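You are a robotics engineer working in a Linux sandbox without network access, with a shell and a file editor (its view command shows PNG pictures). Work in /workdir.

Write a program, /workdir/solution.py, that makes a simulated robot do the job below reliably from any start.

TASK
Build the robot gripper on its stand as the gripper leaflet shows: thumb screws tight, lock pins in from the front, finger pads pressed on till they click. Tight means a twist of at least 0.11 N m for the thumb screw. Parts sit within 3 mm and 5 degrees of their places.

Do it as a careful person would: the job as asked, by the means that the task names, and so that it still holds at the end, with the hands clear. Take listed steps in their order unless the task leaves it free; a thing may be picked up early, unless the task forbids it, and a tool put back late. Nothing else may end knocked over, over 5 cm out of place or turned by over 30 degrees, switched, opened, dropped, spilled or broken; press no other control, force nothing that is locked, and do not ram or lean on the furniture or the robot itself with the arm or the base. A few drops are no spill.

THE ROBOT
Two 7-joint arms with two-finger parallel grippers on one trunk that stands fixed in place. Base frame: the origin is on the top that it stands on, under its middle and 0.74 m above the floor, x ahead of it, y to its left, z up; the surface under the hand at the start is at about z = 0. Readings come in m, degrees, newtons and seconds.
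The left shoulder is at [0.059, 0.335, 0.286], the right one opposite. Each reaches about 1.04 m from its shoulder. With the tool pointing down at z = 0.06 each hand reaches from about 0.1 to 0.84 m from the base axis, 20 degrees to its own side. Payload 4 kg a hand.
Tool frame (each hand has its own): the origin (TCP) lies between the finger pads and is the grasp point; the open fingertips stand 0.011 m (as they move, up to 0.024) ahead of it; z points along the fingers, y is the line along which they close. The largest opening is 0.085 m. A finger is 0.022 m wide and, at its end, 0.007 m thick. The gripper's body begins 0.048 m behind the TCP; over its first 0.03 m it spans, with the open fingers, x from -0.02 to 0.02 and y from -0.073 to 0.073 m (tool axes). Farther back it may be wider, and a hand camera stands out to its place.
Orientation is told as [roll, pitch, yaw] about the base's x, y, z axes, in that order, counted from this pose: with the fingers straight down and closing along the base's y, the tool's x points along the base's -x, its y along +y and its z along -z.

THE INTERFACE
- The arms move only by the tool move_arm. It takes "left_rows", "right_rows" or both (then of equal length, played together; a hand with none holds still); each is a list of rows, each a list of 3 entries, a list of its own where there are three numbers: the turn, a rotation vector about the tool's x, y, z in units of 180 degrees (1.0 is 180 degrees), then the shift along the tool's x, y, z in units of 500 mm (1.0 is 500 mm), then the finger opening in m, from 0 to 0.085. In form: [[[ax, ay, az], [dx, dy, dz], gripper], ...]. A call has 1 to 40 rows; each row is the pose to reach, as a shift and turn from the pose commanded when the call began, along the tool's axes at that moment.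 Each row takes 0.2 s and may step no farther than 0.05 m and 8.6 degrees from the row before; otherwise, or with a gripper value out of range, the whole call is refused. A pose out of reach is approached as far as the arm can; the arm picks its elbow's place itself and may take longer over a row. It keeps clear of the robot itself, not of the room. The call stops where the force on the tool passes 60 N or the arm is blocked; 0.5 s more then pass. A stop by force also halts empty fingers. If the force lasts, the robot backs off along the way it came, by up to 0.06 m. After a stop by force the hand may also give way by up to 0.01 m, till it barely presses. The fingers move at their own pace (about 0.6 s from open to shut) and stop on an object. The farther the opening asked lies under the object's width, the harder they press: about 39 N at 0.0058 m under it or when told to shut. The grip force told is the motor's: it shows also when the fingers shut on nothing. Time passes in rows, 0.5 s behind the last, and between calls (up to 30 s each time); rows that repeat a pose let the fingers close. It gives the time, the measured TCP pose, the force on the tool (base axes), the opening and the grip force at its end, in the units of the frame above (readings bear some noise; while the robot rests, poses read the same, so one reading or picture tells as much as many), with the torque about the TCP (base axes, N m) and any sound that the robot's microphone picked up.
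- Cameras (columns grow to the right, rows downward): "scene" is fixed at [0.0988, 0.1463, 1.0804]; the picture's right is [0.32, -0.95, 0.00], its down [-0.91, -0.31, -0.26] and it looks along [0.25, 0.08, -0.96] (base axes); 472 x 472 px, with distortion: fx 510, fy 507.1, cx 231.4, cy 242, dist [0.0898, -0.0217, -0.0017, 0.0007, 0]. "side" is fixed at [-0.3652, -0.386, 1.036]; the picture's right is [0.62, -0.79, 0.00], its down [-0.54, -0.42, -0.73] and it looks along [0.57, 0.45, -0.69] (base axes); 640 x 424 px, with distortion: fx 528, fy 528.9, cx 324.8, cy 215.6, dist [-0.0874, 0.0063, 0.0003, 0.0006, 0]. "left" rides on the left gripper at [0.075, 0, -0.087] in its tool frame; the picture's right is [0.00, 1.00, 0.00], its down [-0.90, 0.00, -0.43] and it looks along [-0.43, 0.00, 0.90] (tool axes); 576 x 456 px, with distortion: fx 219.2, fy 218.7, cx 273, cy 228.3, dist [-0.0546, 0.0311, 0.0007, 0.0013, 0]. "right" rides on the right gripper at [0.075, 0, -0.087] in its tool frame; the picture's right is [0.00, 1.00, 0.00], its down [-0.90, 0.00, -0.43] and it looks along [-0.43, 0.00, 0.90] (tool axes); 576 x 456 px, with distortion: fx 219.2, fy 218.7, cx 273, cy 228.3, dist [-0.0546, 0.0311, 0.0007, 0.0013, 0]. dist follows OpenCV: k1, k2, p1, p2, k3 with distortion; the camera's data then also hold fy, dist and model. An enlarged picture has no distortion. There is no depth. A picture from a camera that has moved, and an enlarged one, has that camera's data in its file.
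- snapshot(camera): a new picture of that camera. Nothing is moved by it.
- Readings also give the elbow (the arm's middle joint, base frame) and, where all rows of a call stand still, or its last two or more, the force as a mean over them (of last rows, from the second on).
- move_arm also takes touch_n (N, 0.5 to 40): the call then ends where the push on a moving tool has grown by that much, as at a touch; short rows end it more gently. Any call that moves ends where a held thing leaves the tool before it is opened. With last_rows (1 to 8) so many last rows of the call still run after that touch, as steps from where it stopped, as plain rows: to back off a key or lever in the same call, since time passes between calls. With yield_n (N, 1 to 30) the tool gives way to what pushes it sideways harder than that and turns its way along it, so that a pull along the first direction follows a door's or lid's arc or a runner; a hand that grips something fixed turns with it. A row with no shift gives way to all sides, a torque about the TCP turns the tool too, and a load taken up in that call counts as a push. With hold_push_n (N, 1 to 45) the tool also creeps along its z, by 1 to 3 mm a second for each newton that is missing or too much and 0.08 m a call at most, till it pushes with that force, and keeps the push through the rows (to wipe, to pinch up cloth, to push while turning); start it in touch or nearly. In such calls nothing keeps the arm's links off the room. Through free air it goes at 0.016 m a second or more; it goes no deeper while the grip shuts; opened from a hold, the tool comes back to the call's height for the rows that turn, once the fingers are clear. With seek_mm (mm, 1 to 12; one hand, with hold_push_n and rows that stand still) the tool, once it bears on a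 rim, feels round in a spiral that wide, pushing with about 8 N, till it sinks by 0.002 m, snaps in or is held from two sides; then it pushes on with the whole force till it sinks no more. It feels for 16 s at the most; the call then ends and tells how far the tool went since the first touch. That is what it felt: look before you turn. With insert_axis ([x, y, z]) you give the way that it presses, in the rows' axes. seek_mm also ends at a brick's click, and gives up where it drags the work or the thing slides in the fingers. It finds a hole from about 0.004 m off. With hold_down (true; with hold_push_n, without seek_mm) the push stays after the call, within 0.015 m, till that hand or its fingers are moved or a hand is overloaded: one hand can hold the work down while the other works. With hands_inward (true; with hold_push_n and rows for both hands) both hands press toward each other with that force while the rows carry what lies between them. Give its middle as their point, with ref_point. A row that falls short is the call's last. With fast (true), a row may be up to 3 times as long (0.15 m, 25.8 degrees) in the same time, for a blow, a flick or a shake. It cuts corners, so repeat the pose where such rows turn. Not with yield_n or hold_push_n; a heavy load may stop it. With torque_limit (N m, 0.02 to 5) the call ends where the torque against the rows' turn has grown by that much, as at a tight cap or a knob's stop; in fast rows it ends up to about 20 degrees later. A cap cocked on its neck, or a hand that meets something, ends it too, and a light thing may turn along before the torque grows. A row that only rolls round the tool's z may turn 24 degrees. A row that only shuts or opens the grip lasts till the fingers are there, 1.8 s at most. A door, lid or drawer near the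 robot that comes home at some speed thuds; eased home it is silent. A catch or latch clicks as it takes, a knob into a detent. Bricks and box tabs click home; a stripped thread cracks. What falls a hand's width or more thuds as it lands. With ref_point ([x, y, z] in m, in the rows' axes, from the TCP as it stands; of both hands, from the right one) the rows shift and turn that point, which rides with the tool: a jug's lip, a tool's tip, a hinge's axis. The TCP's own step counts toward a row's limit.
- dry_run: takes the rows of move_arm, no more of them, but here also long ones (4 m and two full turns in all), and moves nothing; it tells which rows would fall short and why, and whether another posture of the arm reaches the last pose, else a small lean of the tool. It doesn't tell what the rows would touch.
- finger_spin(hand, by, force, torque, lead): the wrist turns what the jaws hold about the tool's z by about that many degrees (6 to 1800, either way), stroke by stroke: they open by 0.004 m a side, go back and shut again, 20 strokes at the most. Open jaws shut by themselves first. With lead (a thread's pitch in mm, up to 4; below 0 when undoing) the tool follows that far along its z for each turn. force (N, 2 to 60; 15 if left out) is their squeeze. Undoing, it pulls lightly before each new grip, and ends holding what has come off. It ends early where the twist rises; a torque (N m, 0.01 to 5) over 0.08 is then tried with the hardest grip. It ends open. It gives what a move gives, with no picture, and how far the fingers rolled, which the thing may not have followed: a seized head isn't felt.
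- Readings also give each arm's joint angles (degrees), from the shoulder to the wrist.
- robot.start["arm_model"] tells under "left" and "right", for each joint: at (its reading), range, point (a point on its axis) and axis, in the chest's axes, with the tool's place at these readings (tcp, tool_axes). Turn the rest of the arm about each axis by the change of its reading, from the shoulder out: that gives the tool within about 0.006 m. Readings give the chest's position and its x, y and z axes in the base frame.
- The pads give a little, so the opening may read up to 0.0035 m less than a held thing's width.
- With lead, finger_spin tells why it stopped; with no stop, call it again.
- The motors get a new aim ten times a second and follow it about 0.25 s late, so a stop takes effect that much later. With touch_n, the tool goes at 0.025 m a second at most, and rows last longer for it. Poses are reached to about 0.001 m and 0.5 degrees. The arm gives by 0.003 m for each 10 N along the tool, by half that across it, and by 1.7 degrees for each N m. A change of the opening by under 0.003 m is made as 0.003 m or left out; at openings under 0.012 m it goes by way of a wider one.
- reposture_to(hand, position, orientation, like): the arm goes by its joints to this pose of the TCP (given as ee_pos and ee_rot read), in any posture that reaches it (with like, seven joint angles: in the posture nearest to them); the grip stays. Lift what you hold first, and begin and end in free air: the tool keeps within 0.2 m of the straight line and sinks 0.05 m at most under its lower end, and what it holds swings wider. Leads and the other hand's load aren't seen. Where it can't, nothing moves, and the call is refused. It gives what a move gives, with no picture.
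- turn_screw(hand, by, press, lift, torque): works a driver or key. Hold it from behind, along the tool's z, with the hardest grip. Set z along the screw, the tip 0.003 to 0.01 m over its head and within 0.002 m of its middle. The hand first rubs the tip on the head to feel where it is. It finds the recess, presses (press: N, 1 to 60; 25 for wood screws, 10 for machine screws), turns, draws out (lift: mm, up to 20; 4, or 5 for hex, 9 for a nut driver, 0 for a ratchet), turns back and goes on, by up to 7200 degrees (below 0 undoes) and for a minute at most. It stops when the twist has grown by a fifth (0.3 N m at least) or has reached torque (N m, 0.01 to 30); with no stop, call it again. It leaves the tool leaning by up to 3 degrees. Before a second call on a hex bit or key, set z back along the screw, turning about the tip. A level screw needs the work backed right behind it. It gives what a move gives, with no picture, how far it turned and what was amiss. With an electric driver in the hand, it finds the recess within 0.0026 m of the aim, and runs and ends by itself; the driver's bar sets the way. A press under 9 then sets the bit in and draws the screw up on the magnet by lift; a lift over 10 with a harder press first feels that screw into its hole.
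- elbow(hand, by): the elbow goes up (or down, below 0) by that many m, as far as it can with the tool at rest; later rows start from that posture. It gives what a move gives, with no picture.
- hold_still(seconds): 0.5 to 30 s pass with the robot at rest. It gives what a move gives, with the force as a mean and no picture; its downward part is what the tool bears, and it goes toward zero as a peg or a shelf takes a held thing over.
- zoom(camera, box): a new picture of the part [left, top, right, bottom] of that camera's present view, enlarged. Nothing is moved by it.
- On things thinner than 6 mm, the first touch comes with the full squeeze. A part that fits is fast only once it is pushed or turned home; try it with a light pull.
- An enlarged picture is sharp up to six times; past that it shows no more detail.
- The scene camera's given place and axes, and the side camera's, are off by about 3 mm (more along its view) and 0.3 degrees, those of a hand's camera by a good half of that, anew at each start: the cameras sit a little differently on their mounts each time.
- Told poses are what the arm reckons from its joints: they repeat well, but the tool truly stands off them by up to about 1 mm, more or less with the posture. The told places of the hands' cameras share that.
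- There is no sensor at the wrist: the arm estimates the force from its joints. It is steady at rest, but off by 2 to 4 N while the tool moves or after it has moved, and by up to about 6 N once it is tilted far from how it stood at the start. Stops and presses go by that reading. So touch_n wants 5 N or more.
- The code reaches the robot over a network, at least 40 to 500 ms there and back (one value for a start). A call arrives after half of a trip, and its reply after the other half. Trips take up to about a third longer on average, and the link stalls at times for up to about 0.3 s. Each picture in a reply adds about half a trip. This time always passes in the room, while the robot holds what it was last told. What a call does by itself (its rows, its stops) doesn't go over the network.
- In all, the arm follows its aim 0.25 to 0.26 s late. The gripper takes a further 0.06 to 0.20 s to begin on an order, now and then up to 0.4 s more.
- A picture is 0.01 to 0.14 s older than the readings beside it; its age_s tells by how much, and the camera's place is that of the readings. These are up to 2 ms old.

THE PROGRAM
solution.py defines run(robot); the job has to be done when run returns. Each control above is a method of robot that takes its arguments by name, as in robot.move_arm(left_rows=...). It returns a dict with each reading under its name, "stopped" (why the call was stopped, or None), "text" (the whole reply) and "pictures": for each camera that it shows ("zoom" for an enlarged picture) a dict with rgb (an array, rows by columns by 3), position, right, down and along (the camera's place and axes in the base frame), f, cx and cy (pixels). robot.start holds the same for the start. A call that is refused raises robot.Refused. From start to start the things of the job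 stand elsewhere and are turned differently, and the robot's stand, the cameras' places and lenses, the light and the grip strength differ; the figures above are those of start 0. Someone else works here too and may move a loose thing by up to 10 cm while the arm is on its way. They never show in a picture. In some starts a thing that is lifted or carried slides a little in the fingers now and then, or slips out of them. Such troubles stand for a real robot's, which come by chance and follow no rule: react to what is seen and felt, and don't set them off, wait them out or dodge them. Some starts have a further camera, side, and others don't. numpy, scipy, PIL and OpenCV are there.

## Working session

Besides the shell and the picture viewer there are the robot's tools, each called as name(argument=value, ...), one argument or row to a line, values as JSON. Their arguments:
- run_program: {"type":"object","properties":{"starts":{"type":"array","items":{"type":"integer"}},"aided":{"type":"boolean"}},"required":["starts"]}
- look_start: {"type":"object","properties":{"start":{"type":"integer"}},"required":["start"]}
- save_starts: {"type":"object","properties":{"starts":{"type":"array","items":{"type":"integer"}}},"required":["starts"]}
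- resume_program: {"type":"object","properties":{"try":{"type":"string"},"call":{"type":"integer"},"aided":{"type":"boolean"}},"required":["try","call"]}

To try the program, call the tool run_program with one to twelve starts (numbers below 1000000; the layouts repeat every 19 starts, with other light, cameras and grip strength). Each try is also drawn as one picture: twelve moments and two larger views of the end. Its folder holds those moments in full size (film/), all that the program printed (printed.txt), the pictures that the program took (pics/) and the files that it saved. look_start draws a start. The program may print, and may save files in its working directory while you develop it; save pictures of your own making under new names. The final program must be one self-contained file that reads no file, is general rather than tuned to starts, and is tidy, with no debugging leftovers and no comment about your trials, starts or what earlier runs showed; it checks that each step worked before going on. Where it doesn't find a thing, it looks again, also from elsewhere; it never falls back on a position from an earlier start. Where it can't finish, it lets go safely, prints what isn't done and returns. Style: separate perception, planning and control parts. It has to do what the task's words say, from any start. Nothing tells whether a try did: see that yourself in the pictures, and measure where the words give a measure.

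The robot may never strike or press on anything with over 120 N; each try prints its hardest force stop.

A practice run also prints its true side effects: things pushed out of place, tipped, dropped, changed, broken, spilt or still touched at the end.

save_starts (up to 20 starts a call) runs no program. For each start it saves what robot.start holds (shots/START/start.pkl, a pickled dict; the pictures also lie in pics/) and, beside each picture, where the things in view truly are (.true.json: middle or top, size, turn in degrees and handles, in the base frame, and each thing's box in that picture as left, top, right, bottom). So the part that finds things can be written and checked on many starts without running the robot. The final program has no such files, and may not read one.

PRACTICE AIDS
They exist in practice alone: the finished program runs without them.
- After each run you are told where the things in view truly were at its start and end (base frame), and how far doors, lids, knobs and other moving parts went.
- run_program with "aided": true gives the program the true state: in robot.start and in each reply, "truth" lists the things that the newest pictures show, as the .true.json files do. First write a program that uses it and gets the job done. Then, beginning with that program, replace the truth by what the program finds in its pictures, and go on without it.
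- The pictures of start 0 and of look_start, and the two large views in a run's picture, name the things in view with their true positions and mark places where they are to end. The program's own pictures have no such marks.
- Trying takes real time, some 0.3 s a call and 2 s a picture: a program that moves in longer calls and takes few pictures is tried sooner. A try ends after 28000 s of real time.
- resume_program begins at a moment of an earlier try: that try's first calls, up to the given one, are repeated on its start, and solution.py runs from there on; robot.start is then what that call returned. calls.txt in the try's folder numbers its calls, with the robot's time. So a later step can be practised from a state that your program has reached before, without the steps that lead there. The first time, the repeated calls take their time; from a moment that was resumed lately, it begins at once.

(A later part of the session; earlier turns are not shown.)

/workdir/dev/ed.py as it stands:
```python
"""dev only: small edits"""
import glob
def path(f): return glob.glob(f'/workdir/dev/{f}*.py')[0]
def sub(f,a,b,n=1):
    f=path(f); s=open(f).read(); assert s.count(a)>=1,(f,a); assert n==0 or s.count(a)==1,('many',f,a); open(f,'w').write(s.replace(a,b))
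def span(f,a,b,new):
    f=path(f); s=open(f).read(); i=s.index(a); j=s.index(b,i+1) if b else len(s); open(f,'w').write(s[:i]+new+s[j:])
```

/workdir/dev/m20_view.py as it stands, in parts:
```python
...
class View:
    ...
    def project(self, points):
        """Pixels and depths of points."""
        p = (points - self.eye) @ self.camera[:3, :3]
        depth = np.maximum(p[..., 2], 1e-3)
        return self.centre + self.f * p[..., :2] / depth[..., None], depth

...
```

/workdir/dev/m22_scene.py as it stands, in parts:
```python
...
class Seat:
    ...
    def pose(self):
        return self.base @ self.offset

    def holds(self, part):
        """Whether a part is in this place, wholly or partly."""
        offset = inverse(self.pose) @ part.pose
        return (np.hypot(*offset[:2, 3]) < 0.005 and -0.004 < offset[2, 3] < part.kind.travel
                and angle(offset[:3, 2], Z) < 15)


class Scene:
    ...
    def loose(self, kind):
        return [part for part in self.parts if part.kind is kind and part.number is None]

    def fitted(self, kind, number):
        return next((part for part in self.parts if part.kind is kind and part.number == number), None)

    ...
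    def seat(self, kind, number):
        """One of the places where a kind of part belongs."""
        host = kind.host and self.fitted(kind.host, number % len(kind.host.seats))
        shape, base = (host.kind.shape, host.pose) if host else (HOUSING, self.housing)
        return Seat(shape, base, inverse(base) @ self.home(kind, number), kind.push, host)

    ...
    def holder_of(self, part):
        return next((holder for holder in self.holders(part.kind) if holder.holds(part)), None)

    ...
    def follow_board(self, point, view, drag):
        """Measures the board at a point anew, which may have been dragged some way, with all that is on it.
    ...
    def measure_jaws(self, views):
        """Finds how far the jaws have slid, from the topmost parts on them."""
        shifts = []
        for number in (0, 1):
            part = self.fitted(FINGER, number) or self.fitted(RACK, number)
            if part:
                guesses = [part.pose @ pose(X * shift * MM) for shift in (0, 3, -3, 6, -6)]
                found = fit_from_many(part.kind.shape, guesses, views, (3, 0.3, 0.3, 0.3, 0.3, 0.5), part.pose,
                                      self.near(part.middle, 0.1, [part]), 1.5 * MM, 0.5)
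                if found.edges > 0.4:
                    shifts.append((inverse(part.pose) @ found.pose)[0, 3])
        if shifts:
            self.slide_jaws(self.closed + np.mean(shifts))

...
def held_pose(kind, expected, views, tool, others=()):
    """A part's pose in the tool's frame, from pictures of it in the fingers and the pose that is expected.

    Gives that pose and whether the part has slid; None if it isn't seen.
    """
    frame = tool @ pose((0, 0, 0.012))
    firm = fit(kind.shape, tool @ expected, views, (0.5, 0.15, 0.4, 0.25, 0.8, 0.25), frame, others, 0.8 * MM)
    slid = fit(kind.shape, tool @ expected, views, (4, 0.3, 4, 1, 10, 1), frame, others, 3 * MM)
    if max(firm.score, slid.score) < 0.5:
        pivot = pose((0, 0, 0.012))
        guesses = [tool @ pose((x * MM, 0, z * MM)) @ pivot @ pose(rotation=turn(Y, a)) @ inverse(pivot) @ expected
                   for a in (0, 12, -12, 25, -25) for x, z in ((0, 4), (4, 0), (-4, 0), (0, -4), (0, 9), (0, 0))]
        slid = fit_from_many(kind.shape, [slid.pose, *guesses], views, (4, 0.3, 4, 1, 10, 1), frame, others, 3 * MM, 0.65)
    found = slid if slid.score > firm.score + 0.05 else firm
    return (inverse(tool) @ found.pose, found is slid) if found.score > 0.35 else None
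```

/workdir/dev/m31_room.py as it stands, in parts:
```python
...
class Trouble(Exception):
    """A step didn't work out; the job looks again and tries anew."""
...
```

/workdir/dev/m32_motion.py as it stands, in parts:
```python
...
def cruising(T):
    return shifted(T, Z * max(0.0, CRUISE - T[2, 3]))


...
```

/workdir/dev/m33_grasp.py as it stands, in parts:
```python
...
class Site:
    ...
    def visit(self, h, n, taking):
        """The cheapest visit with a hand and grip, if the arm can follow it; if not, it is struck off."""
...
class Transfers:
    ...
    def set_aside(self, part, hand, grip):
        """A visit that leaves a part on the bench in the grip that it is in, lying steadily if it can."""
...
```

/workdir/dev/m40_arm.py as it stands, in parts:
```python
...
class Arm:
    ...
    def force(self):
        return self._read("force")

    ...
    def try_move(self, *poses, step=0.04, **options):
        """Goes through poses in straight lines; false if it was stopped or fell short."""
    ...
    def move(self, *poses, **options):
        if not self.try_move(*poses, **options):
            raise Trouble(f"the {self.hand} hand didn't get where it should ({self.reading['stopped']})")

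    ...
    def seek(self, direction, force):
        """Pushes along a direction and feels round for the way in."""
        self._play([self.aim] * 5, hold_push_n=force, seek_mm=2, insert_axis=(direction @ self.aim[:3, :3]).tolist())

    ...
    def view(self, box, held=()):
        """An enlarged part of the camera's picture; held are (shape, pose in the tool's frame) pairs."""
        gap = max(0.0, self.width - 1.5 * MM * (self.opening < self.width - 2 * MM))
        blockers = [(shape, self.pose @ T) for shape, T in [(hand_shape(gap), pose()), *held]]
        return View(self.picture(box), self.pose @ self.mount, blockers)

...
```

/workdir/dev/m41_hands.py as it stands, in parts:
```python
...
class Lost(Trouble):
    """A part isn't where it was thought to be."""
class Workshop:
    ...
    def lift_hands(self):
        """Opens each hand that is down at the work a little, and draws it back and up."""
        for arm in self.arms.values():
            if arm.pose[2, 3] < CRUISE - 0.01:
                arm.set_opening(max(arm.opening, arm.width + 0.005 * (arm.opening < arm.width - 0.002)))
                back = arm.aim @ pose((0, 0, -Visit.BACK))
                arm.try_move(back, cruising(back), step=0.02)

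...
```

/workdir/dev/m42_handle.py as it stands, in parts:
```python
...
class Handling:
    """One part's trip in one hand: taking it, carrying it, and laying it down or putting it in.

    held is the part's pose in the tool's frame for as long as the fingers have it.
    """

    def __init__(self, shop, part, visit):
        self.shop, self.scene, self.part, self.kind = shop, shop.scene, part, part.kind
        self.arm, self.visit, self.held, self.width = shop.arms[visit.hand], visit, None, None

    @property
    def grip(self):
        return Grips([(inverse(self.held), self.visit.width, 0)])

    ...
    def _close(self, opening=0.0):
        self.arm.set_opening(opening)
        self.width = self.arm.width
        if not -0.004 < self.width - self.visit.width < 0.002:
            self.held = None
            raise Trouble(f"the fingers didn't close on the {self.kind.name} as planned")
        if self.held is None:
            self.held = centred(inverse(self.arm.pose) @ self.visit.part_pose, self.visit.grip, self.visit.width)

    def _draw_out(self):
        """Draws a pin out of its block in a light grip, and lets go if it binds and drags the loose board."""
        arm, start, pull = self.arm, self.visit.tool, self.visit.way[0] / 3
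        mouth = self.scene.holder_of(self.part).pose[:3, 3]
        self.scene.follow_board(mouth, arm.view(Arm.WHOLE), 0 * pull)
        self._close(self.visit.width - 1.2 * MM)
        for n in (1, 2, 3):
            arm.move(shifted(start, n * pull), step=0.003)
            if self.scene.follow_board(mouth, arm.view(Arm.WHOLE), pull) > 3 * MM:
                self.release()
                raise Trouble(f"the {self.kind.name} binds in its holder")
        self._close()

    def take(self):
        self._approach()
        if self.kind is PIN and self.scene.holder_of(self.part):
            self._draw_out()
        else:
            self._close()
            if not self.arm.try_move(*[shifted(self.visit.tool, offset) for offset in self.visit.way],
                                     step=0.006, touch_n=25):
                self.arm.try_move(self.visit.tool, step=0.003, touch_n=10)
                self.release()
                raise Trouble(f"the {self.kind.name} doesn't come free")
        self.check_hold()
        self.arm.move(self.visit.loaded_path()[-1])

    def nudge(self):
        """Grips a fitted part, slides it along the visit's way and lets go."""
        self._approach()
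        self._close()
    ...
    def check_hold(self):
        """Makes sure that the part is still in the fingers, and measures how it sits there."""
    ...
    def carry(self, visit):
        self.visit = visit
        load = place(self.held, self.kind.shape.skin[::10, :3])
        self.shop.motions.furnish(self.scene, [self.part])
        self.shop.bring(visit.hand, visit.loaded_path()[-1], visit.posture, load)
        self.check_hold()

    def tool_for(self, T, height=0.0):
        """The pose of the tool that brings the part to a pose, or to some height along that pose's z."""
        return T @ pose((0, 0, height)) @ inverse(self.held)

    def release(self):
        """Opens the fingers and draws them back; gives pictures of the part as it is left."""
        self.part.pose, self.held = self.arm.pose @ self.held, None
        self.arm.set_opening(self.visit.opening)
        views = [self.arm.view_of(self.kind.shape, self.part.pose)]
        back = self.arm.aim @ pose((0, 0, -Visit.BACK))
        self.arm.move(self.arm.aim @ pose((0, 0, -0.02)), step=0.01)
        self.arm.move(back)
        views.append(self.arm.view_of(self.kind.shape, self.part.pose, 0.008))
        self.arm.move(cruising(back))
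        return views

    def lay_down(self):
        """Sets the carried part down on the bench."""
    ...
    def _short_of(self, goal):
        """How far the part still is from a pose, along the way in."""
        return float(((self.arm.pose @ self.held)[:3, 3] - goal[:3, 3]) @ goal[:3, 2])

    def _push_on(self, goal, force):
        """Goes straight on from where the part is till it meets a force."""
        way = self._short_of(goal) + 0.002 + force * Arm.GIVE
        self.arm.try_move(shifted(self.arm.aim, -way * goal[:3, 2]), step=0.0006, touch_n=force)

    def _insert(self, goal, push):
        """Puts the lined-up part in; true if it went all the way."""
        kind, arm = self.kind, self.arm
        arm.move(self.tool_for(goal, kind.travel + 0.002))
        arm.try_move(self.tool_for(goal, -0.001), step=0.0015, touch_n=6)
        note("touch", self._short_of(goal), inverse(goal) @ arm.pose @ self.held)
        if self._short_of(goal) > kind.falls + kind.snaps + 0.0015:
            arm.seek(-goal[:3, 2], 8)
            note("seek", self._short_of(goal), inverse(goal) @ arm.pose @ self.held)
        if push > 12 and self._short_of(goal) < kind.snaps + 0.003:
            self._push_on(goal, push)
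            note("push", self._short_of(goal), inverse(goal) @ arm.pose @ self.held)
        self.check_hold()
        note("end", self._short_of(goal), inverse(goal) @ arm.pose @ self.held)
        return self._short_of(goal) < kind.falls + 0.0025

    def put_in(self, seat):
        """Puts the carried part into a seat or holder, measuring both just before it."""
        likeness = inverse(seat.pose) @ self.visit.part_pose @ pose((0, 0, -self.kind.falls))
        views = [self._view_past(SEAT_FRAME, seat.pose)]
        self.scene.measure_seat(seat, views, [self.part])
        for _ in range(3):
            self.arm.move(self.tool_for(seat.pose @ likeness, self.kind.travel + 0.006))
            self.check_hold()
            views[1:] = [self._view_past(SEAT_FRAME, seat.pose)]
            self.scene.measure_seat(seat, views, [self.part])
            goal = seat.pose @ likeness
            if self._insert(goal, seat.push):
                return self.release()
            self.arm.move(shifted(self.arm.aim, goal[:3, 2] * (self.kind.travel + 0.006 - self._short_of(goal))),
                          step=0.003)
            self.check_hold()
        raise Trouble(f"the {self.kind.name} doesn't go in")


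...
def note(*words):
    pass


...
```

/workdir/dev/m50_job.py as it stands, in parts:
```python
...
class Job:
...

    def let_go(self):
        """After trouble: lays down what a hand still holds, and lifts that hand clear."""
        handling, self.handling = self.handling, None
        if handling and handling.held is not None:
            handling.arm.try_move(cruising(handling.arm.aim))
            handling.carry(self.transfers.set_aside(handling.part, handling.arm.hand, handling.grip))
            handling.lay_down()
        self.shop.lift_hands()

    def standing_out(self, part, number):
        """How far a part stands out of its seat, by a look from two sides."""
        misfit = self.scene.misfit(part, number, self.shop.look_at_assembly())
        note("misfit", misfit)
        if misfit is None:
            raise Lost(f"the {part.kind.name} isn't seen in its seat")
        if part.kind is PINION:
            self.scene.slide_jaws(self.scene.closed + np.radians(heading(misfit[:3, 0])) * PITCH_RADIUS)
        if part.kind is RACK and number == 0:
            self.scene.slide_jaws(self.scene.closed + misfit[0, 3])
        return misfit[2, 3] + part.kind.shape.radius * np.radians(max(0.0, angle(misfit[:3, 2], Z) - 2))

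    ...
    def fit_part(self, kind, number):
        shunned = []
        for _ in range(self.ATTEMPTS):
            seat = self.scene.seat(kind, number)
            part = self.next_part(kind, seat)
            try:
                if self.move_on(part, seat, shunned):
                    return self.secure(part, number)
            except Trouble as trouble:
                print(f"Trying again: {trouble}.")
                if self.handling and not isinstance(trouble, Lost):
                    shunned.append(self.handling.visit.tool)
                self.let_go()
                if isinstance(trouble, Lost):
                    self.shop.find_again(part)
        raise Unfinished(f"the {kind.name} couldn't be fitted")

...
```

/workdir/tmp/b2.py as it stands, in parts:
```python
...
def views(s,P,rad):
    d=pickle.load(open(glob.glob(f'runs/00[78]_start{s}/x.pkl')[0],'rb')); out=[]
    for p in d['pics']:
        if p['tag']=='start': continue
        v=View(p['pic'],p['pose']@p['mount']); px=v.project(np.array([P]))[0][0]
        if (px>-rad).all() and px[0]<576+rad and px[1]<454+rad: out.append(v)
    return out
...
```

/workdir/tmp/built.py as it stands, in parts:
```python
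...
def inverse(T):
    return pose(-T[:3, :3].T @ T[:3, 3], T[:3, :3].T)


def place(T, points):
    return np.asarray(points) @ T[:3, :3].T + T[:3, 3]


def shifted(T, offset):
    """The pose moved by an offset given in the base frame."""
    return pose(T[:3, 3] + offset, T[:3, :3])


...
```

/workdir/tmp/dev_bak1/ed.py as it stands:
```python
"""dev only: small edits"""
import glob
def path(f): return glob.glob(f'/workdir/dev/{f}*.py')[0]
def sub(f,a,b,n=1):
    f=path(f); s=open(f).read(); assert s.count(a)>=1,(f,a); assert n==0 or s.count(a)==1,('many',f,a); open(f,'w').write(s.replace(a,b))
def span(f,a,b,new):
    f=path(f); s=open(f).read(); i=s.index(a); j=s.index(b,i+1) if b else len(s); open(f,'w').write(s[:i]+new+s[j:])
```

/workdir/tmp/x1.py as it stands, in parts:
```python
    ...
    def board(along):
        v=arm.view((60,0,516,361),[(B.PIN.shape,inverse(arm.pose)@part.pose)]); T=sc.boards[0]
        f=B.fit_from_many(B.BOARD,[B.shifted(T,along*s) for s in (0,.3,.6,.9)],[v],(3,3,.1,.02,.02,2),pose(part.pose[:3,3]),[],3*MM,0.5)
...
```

View /workdir/start0/pics/000_scene.png

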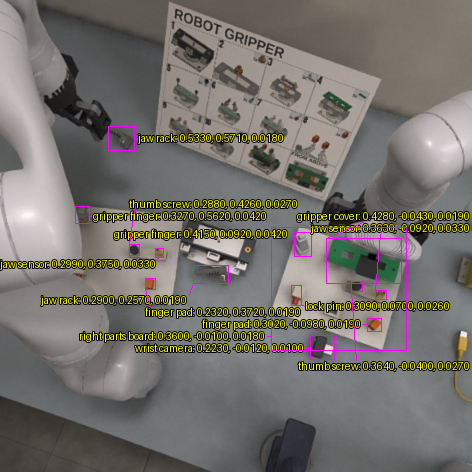

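```bash
cd /workdir; cat > tmp/e1.py <<'EOF'
import sys; sys.path.insert(0,'/workdir/dev')
from ed import *
sub('m42','''    held is the part's pose in the tool's frame for as long as the fingers have it.
    """
''','''    held is the part's pose in the tool's frame for as long as the fingers have it;
    aloft tells whether it is clear of the bench and of all holders and seats.
    """
''')
sub('m42','''visit, None, None

    @property''','''visit, None, None
        self.aloft = False

    @property''')
span('m42','    def _draw_out(self):','    def take(self):','''    def _draw_out(self):
        """Draws a pin out of its block in a light grip, watching that it doesn't bind and drag the loose board."""
        arm, pull = self.arm, self.visit.way[0] / 3
        start, mouth = self.visit.tool, self.scene.holder_of(self.part).pose[:3, 3]
        self.scene.follow_board(mouth, arm.view(Arm.WHOLE), 0 * pull)
        self._close(self.visit.width - 1.2 * MM)
        for n in (1, 2, 3):
            arrived = any(arm.try_move(shifted(start, n * pull), step=0.003) for _ in range(3))
            if self.scene.follow_board(mouth, arm.view(Arm.WHOLE), pull) > 3 * MM or not arrived:
                raise Trouble(f"the {self.kind.name} binds in its holder")
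        self._close()

''')
sub('m42','''                self.arm.try_move(self.visit.tool, step=0.003, touch_n=10)
                self.release()
                raise Trouble(f"the {self.kind.name} doesn't come free")
        self.check_hold()
''','''                self.check_hold()
                self.arm.try_move(self.visit.tool, step=0.003, touch_n=10)
                raise Trouble(f"the {self.kind.name} doesn't come free")
        self.aloft = True
        self.check_hold()
''')
sub('m42','''        self.part.pose, self.held = self.arm.pose @ self.held, None
''','''        self.part.pose, self.held, self.aloft = self.arm.pose @ self.held, None, False
''')
sub('m42','''            self.held = None
            raise Lost(f"the {self.kind.name} has slipped''','''            self.held, self.aloft = None, False
            raise Lost(f"the {self.kind.name} has slipped''')
sub('m42','''            goal = seat.pose @ likeness
            if self._insert(goal, seat.push):
                return self.release()
''','''            goal, self.aloft = seat.pose @ likeness, False
            if self._insert(goal, seat.push):
                return self.release()
''')
sub('m42','''                          step=0.003)
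            self.check_hold()
        raise''','''                          step=0.003)
            self.aloft = True
            self.check_hold()
        raise''')
span('m50','    def let_go(self):','    def standing_out','''    def let_go(self):
        """After trouble: puts down what a hand still holds and lifts the hands clear; false if that went amiss."""
        handling, self.handling = self.handling, None
        try:
            if handling and handling.aloft:
                handling.arm.try_move(cruising(handling.arm.aim))
                handling.carry(self.transfers.set_aside(handling.part, handling.arm.hand, handling.grip))
                handling.lay_down()
            elif handling and handling.held is not None:
                handling.release()
            return True
        except Trouble as trouble:
            print(f"While letting go: {trouble}.")
            return False
        finally:
            self.shop.lift_hands()

''')
sub('m50','''                self.let_go()
                if isinstance(trouble, Lost):
''','''                if not self.let_go() or isinstance(trouble, Lost):
''')
sub('m22','''            part = self.fitted(FINGER, number) or self.fitted(RACK, number)
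            if part:
                guesses''','''            part = self.fitted(FINGER, number) or self.fitted(RACK, number)
            if part and not any(self.seat(FINGER, number).holds(finger) for finger in self.loose(FINGER)):
                guesses''')
sub('m22','(3, 0.3, 0.3, 0.3, 0.3, 0.5), part.pose','(3, 0.3, 0.5, 1, 1, 1), part.pose')
EOF
python tmp/e1.py; dev/sol "resume='/workdir/runs/019_start0/state_401.pkl'"; ls runs | tail -4
```

```text
017_start0
018_start0
019_start0
020_start0
```

resume_program(
  try="019_start0",
  call=401,
)

```text
start 0: the program ran to its end; ended at 1261 s after 89 calls; force stops 0; side effects: none; picture: runs/021_start0/film.png
truly, at the start (base frame, m): jaw rack middle [0.533, 0.571, 0.018], turned 80.0 degrees; gripper finger middle [0.327, 0.562, 0.042], turned -77.0 degrees; lock pin middle [0.209, 0.519, 0.026], turned -77.0 degrees; jaw sensor middle [0.299, 0.375, 0.033], turned -77.0 degrees; jaw rack middle [0.29, 0.257, 0.019], turned 115.0 degrees; gripper finger middle [0.415, 0.092, 0.042], turned 45.0 degrees; lock pin middle [0.309, 0.07, 0.026], turned -91.0 degrees; jaw sensor middle [0.363, -0.092, 0.033], turned -91.0 degrees; jaw pinion middle [0.228, 0.676, 0.012], turned -72.0 degrees; gripper cover middle [0.428, -0.043, 0.019], turned -91.0 degrees; wrist camera middle [0.223, -0.012, 0.01], turned 179.0 degrees; finger pad middle [0.232, 0.372, 0.019], turned -77.0 degrees; thumb screw middle [0.288, 0.426, 0.027], turned 103.0 degrees; finger pad middle [0.302, -0.098, 0.019], turned 65.0 degrees; thumb screw middle [0.364, -0.04, 0.027], turned 89.0 degrees; right parts board middle [0.36, -0.01, 0.018], turned -91.0 degrees
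truly, at the end (base frame, m): jaw rack middle [0.365, 0.254, 0.076], turned 90.0 degrees; gripper finger middle [0.358, 0.233, 0.109], turned 90.0 degrees; lock pin middle [0.209, 0.519, 0.026], turned -77.0 degrees; jaw sensor middle [0.299, 0.375, 0.033], turned -77.0 degrees; jaw rack middle [0.351, 0.267, 0.076], turned -90.0 degrees; gripper finger middle [0.358, 0.288, 0.109], turned -90.0 degrees; lock pin middle [0.145, 0.291, 0.007], turned 169.0 degrees; jaw sensor middle [0.363, -0.092, 0.033], turned -90.0 degrees; jaw pinion middle [0.358, 0.26, 0.07], turned -172.0 degrees; gripper cover middle [0.358, 0.261, 0.073], turned -90.0 degrees; wrist camera middle [0.223, -0.012, 0.01], turned 179.0 degrees; finger pad middle [0.232, 0.372, 0.019], turned -77.0 degrees; thumb screw middle [0.358, 0.324, 0.081], turned -69.0 degrees; finger pad middle [0.302, -0.099, 0.019], turned 66.0 degrees; thumb screw middle [0.358, 0.196, 0.081], turned 68.0 degrees; right parts board middle [0.36, -0.01, 0.018], turned -90.0 degrees
Trying again: the lock pin has slipped out of the fingers.
Trying again: no way found to move the lock pin.
Trying again: no way found to move the lock pin.
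Trying again: no way found to move the lock pin.
Trying again: no way found to move the lock pin.
Trying again: no way found to move the lock pin.
Trying again: no way found to move the lock pin.
Trying again: no way found to move the lock pin.
Trying again: no way found to move the lock pin.
Traceback (most recent call last):
  File "/workdir/dev/devrun.py", line 115, in run
    else: job.prepare(); job.build()
                         ~~~~~~~~~^^
  File "/workdir/runs/021_start0/built.py", line 2454, in build
    self.fit_part(kind, number)
    ~~~~~~~~~~~~~^^^^^^^^^^^^^^
  File "/workdir/dev/devrun.py", line 104, in fit_part
    return fp(s,kind,number,*a,**k)
  File "/workdir/runs/021_start0/built.py", line 2431, in fit_part
    raise Unfinished(f"the {kind.name} couldn't be fitted")
built.Unfinished: the lock pin couldn't be fitted

calls 490 cpu 18
```

```bash
cd /workdir; ALL=1 W=230 dev/lg 021_start0 | head -70; ls runs/021_start0/ov
```

```text
==== lock pin 0 (state_401) cpu 0
== plan lock pin right w=12.8 tilt 15>15 to=seat grip <0.00 -20.04 19.58 | -80.2 80.2 61.5> 0.9s
#402 repo r   > 267.9 70.3 220.5 | 0.2 15.0 179.6 F -0.8 0.0 1.6 w84.7 q=[72, 21, 0, 100, 17, 56, -82] 
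#403 move r n1 d0.0 g24  > 268.0 70.4 220.0 | 0.3 15.0 179.6 F -1.1 0.4 1.6 w24.5  
  . pin n=1 e=0.83 p=0.80 s=0.45 by <0.53 -0.28 -2.02 | 0.0 0.0 -0.0>
#405 move r n3 d115.9 g24  > 269.7 69.7 104.0 | 0.2 15.0 179.5 F -2.7 -0.7 2.1 w24.5  
  . pin n=2 e=0.82 p=0.87 s=0.45 by <-0.02 -0.38 0.64 | 0.0 -0.0 -0.0>
#407 move r n1 d30.2 g24  > 277.2 69.6 74.8 | 0.2 15.0 179.6 F -0.4 0.2 1.4 w24.5  
#408 move r n8 d30.0 g24 touch=8 > 284.7 69.6 45.9 | 0.1 15.0 179.6 F -2.2 -0.9 3.4 w24.5  
  . pin n=3 e=0.84 p=0.87 s=0.44 by <-0.10 -0.19 0.16 | 0.0 -0.1 -0.0>
#410 move r n1 d0.3 g24  > 284.6 69.6 46.0 | 0.1 15.0 179.6 F -2.3 -0.9 3.2 w24.5  
#412 move r n1 d0.0 g12  > 284.6 69.6 46.0 | 0.1 15.0 179.6 F -2.2 -0.9 3.2 w12.7  
#413 move r n4 d11.0 g12  > 273.2 69.5 45.8 | 0.1 15.0 179.6 F -1.4 0.8 1.1 w12.7  
#415 move r n4 d11.0 g12  > 262.1 69.9 45.4 | 0.1 15.0 179.6 F -1.2 -0.4 2.5 w12.7  
#417 move r n4 d11.0 g12  > 251.3 70.1 44.9 | 0.1 15.0 179.6 F -0.9 0.0 1.7 w12.7  
#419 move r n1 d0.0 g0  > 251.4 70.1 44.8 | 0.1 15.0 179.6 F -0.7 0.0 1.6 w12.7  
  . held <-0.34 0.01 -0.04 | -0.0 -0.1 -0.0> (False,)
#421 move r n5 d174.9 g0  > 250.7 70.4 219.5 | 0.1 15.0 179.6 F -2.5 0.3 2.2 w12.7  
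#422 repo r   > 291.7 294.8 220.2 | -0.2 15.1 179.9 F -2.8 -1.9 2.1 w12.7 q=[77, 51, 2, 44, 14, 81, -78] 
  . held <-0.05 0.01 0.04 | -0.0 -0.0 0.0> (False,)
  . finger n=1 e=0.83 p=1.00 s=0.97 by <0.60 0.73 0.33 | 0.0 0.8 -0.2>
#425 move r n3 d114.5 g0  > 293.4 294.0 105.3 | -0.8 15.0 179.6 F -1.5 -1.7 2.7 w12.7  
  . held <-1.03 0.01 2.10 | -0.0 -1.6 -0.0> (True,)
  . finger n=2 e=0.85 p=1.00 s=0.95 by <-0.37 0.07 0.03 | 0.0 0.3 -0.1>
#428 move r n1 d5.0 g0  > 297.1 294.3 108.4 | -1.3 16.5 179.5 F -2.5 -0.1 1.3 w12.7  
#429 move r n20 d30.0 g0 touch=6 > 299.2 294.1 107.2 | -1.3 16.6 179.5 F -5.0 -1.5 2.0 w12.7  STOP row 6 touch
  * touch 0.02725 <0.12 0.70 27.25 | 0.2 -0.1 -0.0>
#430 move r n5 d0.0 g0 hold_=8 seek_=2 > 306.3 291.4 109.1 | 0.1 16.5 179.9 F -1.0 -0.9 1.9 w0.0  the right: [0.0067, -0.0029, 0.0011] STOP row 5 sank/held
  * seek 0.02018 <-3.05 -1.22 20.18 | 0.3 -0.1 1.3>
!! Trying again: the lock pin has slipped out of the fingers.
#431 move r n1 d0.0 g0  > 305.9 291.5 109.1 | 0.1 16.4 179.9 F -1.0 -0.9 1.7 w0.0  
#432 move r n7 d112.2 g0  > 289.2 291.4 220.3 | 0.1 16.4 179.9 F -2.6 -0.8 1.9 w0.0  
#433 repo r   > 284.5 235.7 261.5 | -16.4 -3.6 150.8 F -2.4 -0.3 1.0 w0.0 q=[68, 31, 1, 75, -3, 57, -96] 
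#434 move r n1 d0.0 g85  > 284.6 235.7 261.4 | -16.4 -3.5 150.8 F -2.5 -0.2 0.9 w85.2  
#436 repo r   > 510.1 -23.4 562.0 | -40.7 -5.2 119.4 F -2.8 -0.3 0.9 w85.2 q=[38, 6, 5, 68, -2, 66, -95] 
#437 repo r   > 398.7 -328.3 791.6 | -64.9 -5.3 87.5 F -5.4 -0.1 1.8 w85.2 q=[-1, -20, 0, 60, 0, 75, -96] 
#438 repo l   > 303.9 294.4 270.5 | 2.4 -12.1 -30.8 F 0.7 0.7 -0.2 w26.9 q=[2, -15, -1, 127, -4, 56, -151] 
#439 move l n1 d0.0 g85  > 303.8 294.8 270.4 | 2.4 -12.1 -30.8 F 0.3 0.3 -0.8 w85.2  
#441 repo l   > 471.9 640.1 362.1 | 0.1 0.2 -179.8 F 1.2 -2.9 -0.6 w85.2 q=[-38, 29, -1, 58, 0, 93, 37] 
#442 move l n1 d0.0 g85  > 471.9 640.0 362.2 | 0.1 0.2 -179.8 F 1.1 -2.9 -0.7 w85.2  
#447 repo l   > 221.7 640.7 363.0 | 0.0 0.3 -179.8 F 1.1 -0.5 -0.3 w85.2 q=[-58, 5, 5, 91, -1, 84, 63] 
#448 move l n1 d0.0 g85  > 221.9 640.5 362.8 | 0.1 0.2 -179.8 F 1.1 -0.6 -0.3 w85.2  
#453 repo l   > 222.0 400.5 363.0 | 0.0 0.2 -179.8 F -0.4 0.8 -0.2 w85.2 q=[-22, -19, 1, 111, 0, 88, 23] 
#454 move l n1 d0.0 g85  > 222.2 400.8 362.9 | 0.1 0.2 -179.8 F -0.4 0.8 -0.3 w85.2  
#459 repo l   > 472.5 400.2 362.4 | 0.1 0.1 -179.9 F -1.2 0.6 0.2 w85.2 q=[-10, 14, 0, 80, 0, 86, 10] 
#460 move l n1 d0.0 g85  > 472.4 400.3 362.4 | 0.1 0.2 -179.8 F -1.1 0.7 0.3 w85.2  
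#465 repo l   > 472.6 159.8 362.5 | 0.0 0.2 -179.8 F -0.7 1.4 0.2 w85.2 q=[21, 18, -2, 74, 1, 87, -23] 
#466 move l n1 d0.0 g85  > 472.7 160.3 362.7 | 0.1 0.2 -179.8 F -0.6 1.6 0.3 w85.2  
#471 repo l   > 398.1 329.1 791.2 | 39.9 56.7 -135.0 F 2.2 -1.8 -1.4 w85.2 q=[0, -20, 0, 60, 0, 75, -23] 
#472 repo r   > 449.2 -48.1 585.2 | -32.3 3.3 131.1 F -3.7 -1.7 2.5 w85.2 q=[30, 5, -7, 58, 1, 84, -84] 
#473 repo r   > 221.8 160.3 361.9 | -0.1 0.0 179.9 F -0.9 0.2 1.8 w85.2 q=[71, 29, -1, 58, 1, 93, -72] 
#474 move r n1 d0.0 g85  > 221.6 160.4 362.7 | 0.0 0.0 179.9 F -1.9 0.5 2.1 w85.2  
#479 repo r   > 222.5 -79.7 362.8 | -0.1 0.0 179.9 F 0.1 -1.1 1.3 w85.2 q=[58, -2, 1, 98, 0, 84, -57] 
#480 move r n1 d0.0 g85  > 222.5 -79.7 362.8 | 0.0 0.0 179.9 F 0.1 -1.0 1.1 w85.2  
#485 repo r   > 472.1 -80.1 362.9 | 0.0 0.0 179.9 F -0.7 1.2 0.8 w85.2 q=[31, 24, 0, 66, 0, 90, -31] 
#486 move r n1 d0.0 g85  > 471.9 -80.0 362.8 | 0.0 0.0 179.9 F -0.8 1.1 0.8 w85.2  
!! Trying again: no way found to move the lock pin.
!! Trying again: no way found to move the lock pin.
!! Trying again: no way found to move the lock pin.
!! Trying again: no way found to move the lock pin.
!! Trying again: no way found to move the lock pin.
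!! Trying again: no way found to move the lock pin.
!! Trying again: no way found to move the lock pin.
!! Trying again: no way found to move the lock pin.
Traceback (most recent call last):
  File "/workdir/dev/devrun.py", line 115, in run
    else: job.prepare(); job.build()
                         ~~~~~~~~~^^
  File "/workdir/runs/021_start0/built.py", line 2454, in build
    self.fit_part(kind, number)
0404_pin.jpg
0406_pin.jpg
0409_pin.jpg
0420_held.jpg
0423_held.jpg
0424_finger.jpg
0426_held.jpg
0427_finger.jpg
```

```bash
cd /workdir; dev/ov 021_start0 420 427 3 0.9
```

```text
(no output)
```

View /workdir/tmp/a.png

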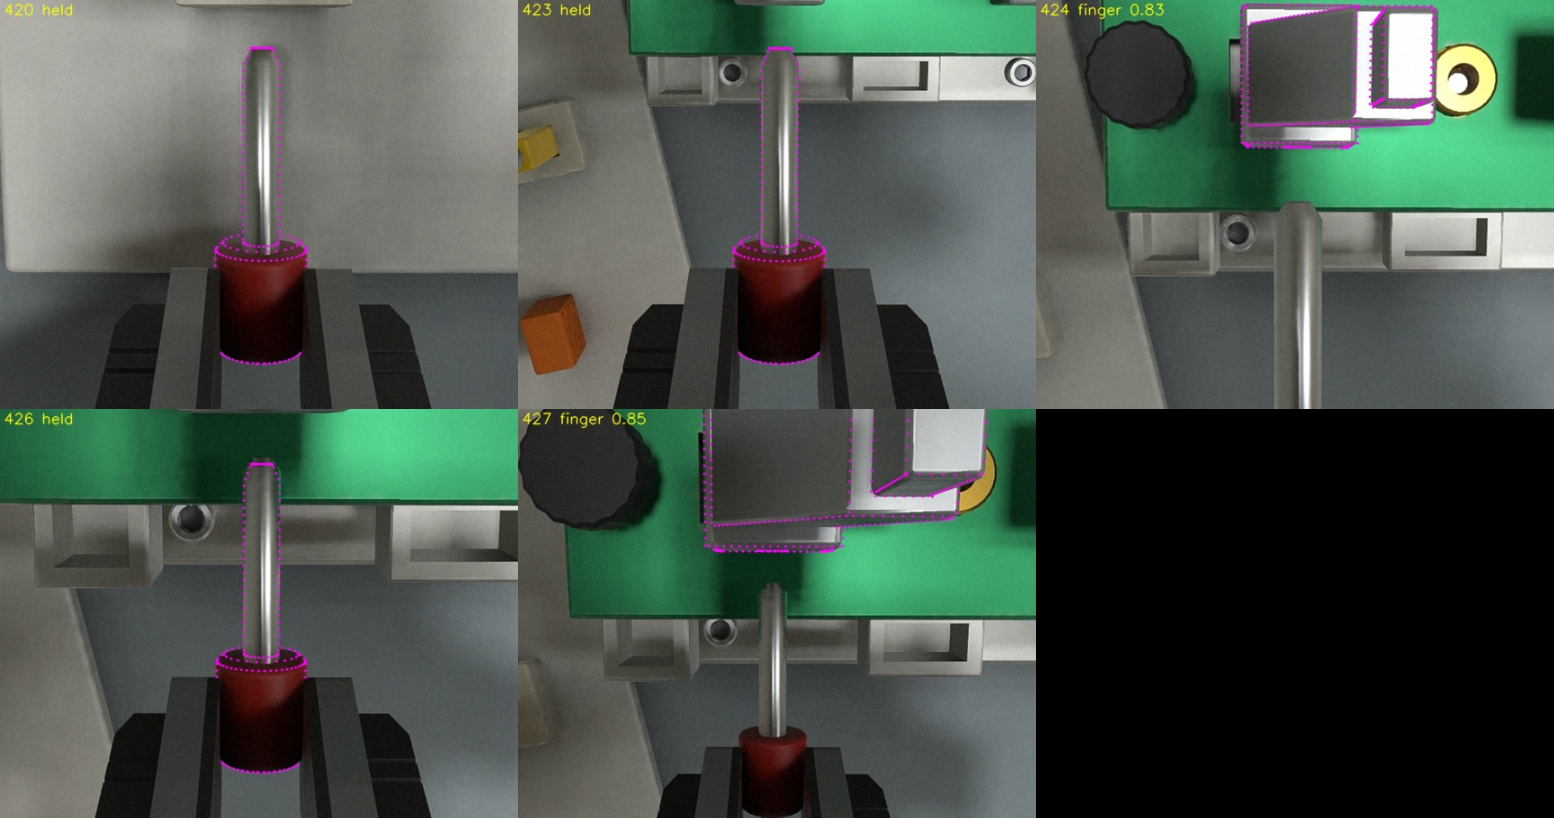

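```bash
cd /workdir; cat > tmp/e1.py <<'EOF'
import sys; sys.path.insert(0,'/workdir/dev')
from ed import *
sub('m22','''    found = slid if slid.score > firm.score + 0.05 else firm
''','''    (before, depth), (after, _) = (views[0].project(place(s.pose, kind.shape.corners)) for s in (firm, slid))
    shown = np.mean(np.linalg.norm(after - before, axis=1) * depth) / views[0].f
    found = slid if slid.score > firm.score + 0.05 and shown > 0.6 * MM else firm
''')
span('m42','    def _insert(self, goal, push):','    def put_in(self','''    def _back_out(self, goal, height):
        self.arm.move(shifted(self.arm.aim, goal[:3, 2] * (height - self._short_of(goal))), step=0.003)

    def _offer(self, goal):
        """Moves the lined-up part in till it meets a light force."""
        self.arm.move(self.tool_for(goal, self.kind.travel + 0.002))
        self.arm.try_move(self.tool_for(goal, -0.001), step=0.0015, touch_n=6)
        note("touch", self._short_of(goal), inverse(goal) @ self.arm.pose @ self.held)

    def _probe(self, goal):
        """Finds the height of a level hole by straight touches, which don't twist a pin in the fingers."""
        for rise in (0, 1.4, -1.4, 2.8, -2.8):
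            self._offer(shifted(goal, rise * MM * Z))
            if self._short_of(goal) < self.kind.travel - 0.003:
                return True
            self._back_out(goal, self.kind.travel + 0.002)
        return False

    def _insert(self, goal, push):
        """Puts the lined-up part in; true if it went all the way."""
        kind, arm = self.kind, self.arm
        if kind is PIN:
            entered = self._probe(goal)
        else:
            self._offer(goal)
            if self._short_of(goal) > kind.falls + kind.snaps + 0.0015:
                arm.seek(-goal[:3, 2], 8)
                note("seek", self._short_of(goal), inverse(goal) @ arm.pose @ self.held)
            entered = self._short_of(goal) < kind.snaps + 0.003
        if entered and push > 12:
            self._push_on(goal, push)
            note("push", self._short_of(goal), inverse(goal) @ arm.pose @ self.held)
        self.check_hold()
        note("end", self._short_of(goal), inverse(goal) @ arm.pose @ self.held)
        return self._short_of(goal) < kind.falls + 0.0025

''')
sub('m42','''            self.arm.move(shifted(self.arm.aim, goal[:3, 2] * (self.kind.travel + 0.006 - self._short_of(goal))),
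                          step=0.003)
''','''            self._back_out(goal, self.kind.travel + 0.006)
''')
EOF
python tmp/e1.py
```

```text
(no output)
```

resume_program(
  try="019_start0",
  call=401,
)

```text
start 0: the program ran to its end; ended at 1375 s after 167 calls; force stops 2, the hardest at 78 N; side effects: finger is still touched; picture: runs/022_start0/film.png
truly, at the start (base frame, m): jaw rack middle [0.533, 0.571, 0.018], turned 80.0 degrees; gripper finger middle [0.327, 0.562, 0.042], turned -77.0 degrees; lock pin middle [0.209, 0.519, 0.026], turned -77.0 degrees; jaw sensor middle [0.299, 0.375, 0.033], turned -77.0 degrees; jaw rack middle [0.29, 0.257, 0.019], turned 115.0 degrees; gripper finger middle [0.415, 0.092, 0.042], turned 45.0 degrees; lock pin middle [0.309, 0.07, 0.026], turned -91.0 degrees; jaw sensor middle [0.363, -0.092, 0.033], turned -91.0 degrees; jaw pinion middle [0.228, 0.676, 0.012], turned -72.0 degrees; gripper cover middle [0.428, -0.043, 0.019], turned -91.0 degrees; wrist camera middle [0.223, -0.012, 0.01], turned 179.0 degrees; finger pad middle [0.232, 0.372, 0.019], turned -77.0 degrees; thumb screw middle [0.288, 0.426, 0.027], turned 103.0 degrees; finger pad middle [0.302, -0.098, 0.019], turned 65.0 degrees; thumb screw middle [0.364, -0.04, 0.027], turned 89.0 degrees; right parts board middle [0.36, -0.01, 0.018], turned -91.0 degrees
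truly, at the end (base frame, m): gripper finger middle [0.358, 0.236, 0.109], turned 90.0 degrees; lock pin middle [0.22, 0.303, 0.007], turned 137.0 degrees; jaw sensor middle [0.299, 0.375, 0.033], turned -77.0 degrees; gripper finger middle [0.36, 0.283, 0.11], turned -91.0 degrees; lock pin middle [0.351, 0.289, 0.086], turned -90.0 degrees; jaw sensor middle [0.363, -0.092, 0.033], turned -90.0 degrees; jaw pinion middle [0.358, 0.26, 0.07], turned -155.0 degrees; gripper cover middle [0.358, 0.261, 0.073], turned -90.0 degrees; wrist camera middle [0.223, -0.012, 0.01], turned 179.0 degrees; finger pad middle [0.232, 0.372, 0.019], turned -77.0 degrees; thumb screw middle [0.358, 0.324, 0.081], turned -69.0 degrees; finger pad middle [0.302, -0.099, 0.019], turned 65.0 degrees; thumb screw middle [0.358, 0.196, 0.081], turned 68.0 degrees; left parts board middle [0.277, 0.454, 0.018], turned -77.0 degrees; gripper leaflet middle [0.648, 0.273, 0.133], turned -94.0 degrees; right parts board middle [0.36, -0.01, 0.018], turned -90.0 degrees
Trying again: the lock pin has slipped out of the fingers.
Trying again: the left hand didn't get where it should (None).
While letting go: the left hand didn't get where it should (None).
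2_start0/built.py", line 2086, in find_near
    overheads = self.look_round(np.r_[point[:2], 0.02], radius + kind.shape.radius, 2, first)
  File "/workdir/runs/022_start0/built.py", line 2061, in look_round
    arm = self.bring(*found)
  File "/workdir/runs/022_start0/built.py", line 2018, in bring
    self.travel(self.arms[hand], posture, T, load)
    ~~~~~~~~~~~^^^^^^^^^^^^^^^^^^^^^^^^^^^^^^^^^^^
  File "/workdir/runs/022_start0/built.py", line 1998, in travel
    if not arm.reposture(last, end):
           ~~~~~~~~~~~~~^^^^^^^^^^^
  File "/workdir/runs/022_start0/built.py", line 1919, in reposture
    raise Trouble(f"the {self.hand} arm was stopped on its way ({reading['stopped']})")
built.Trouble: the left arm was stopped on its way (stopped (left hand): the force on the tool passed its limit at 60 N (the readings are from after the stop); the commanded pose is now the measured one)

calls 568 cpu 17
```

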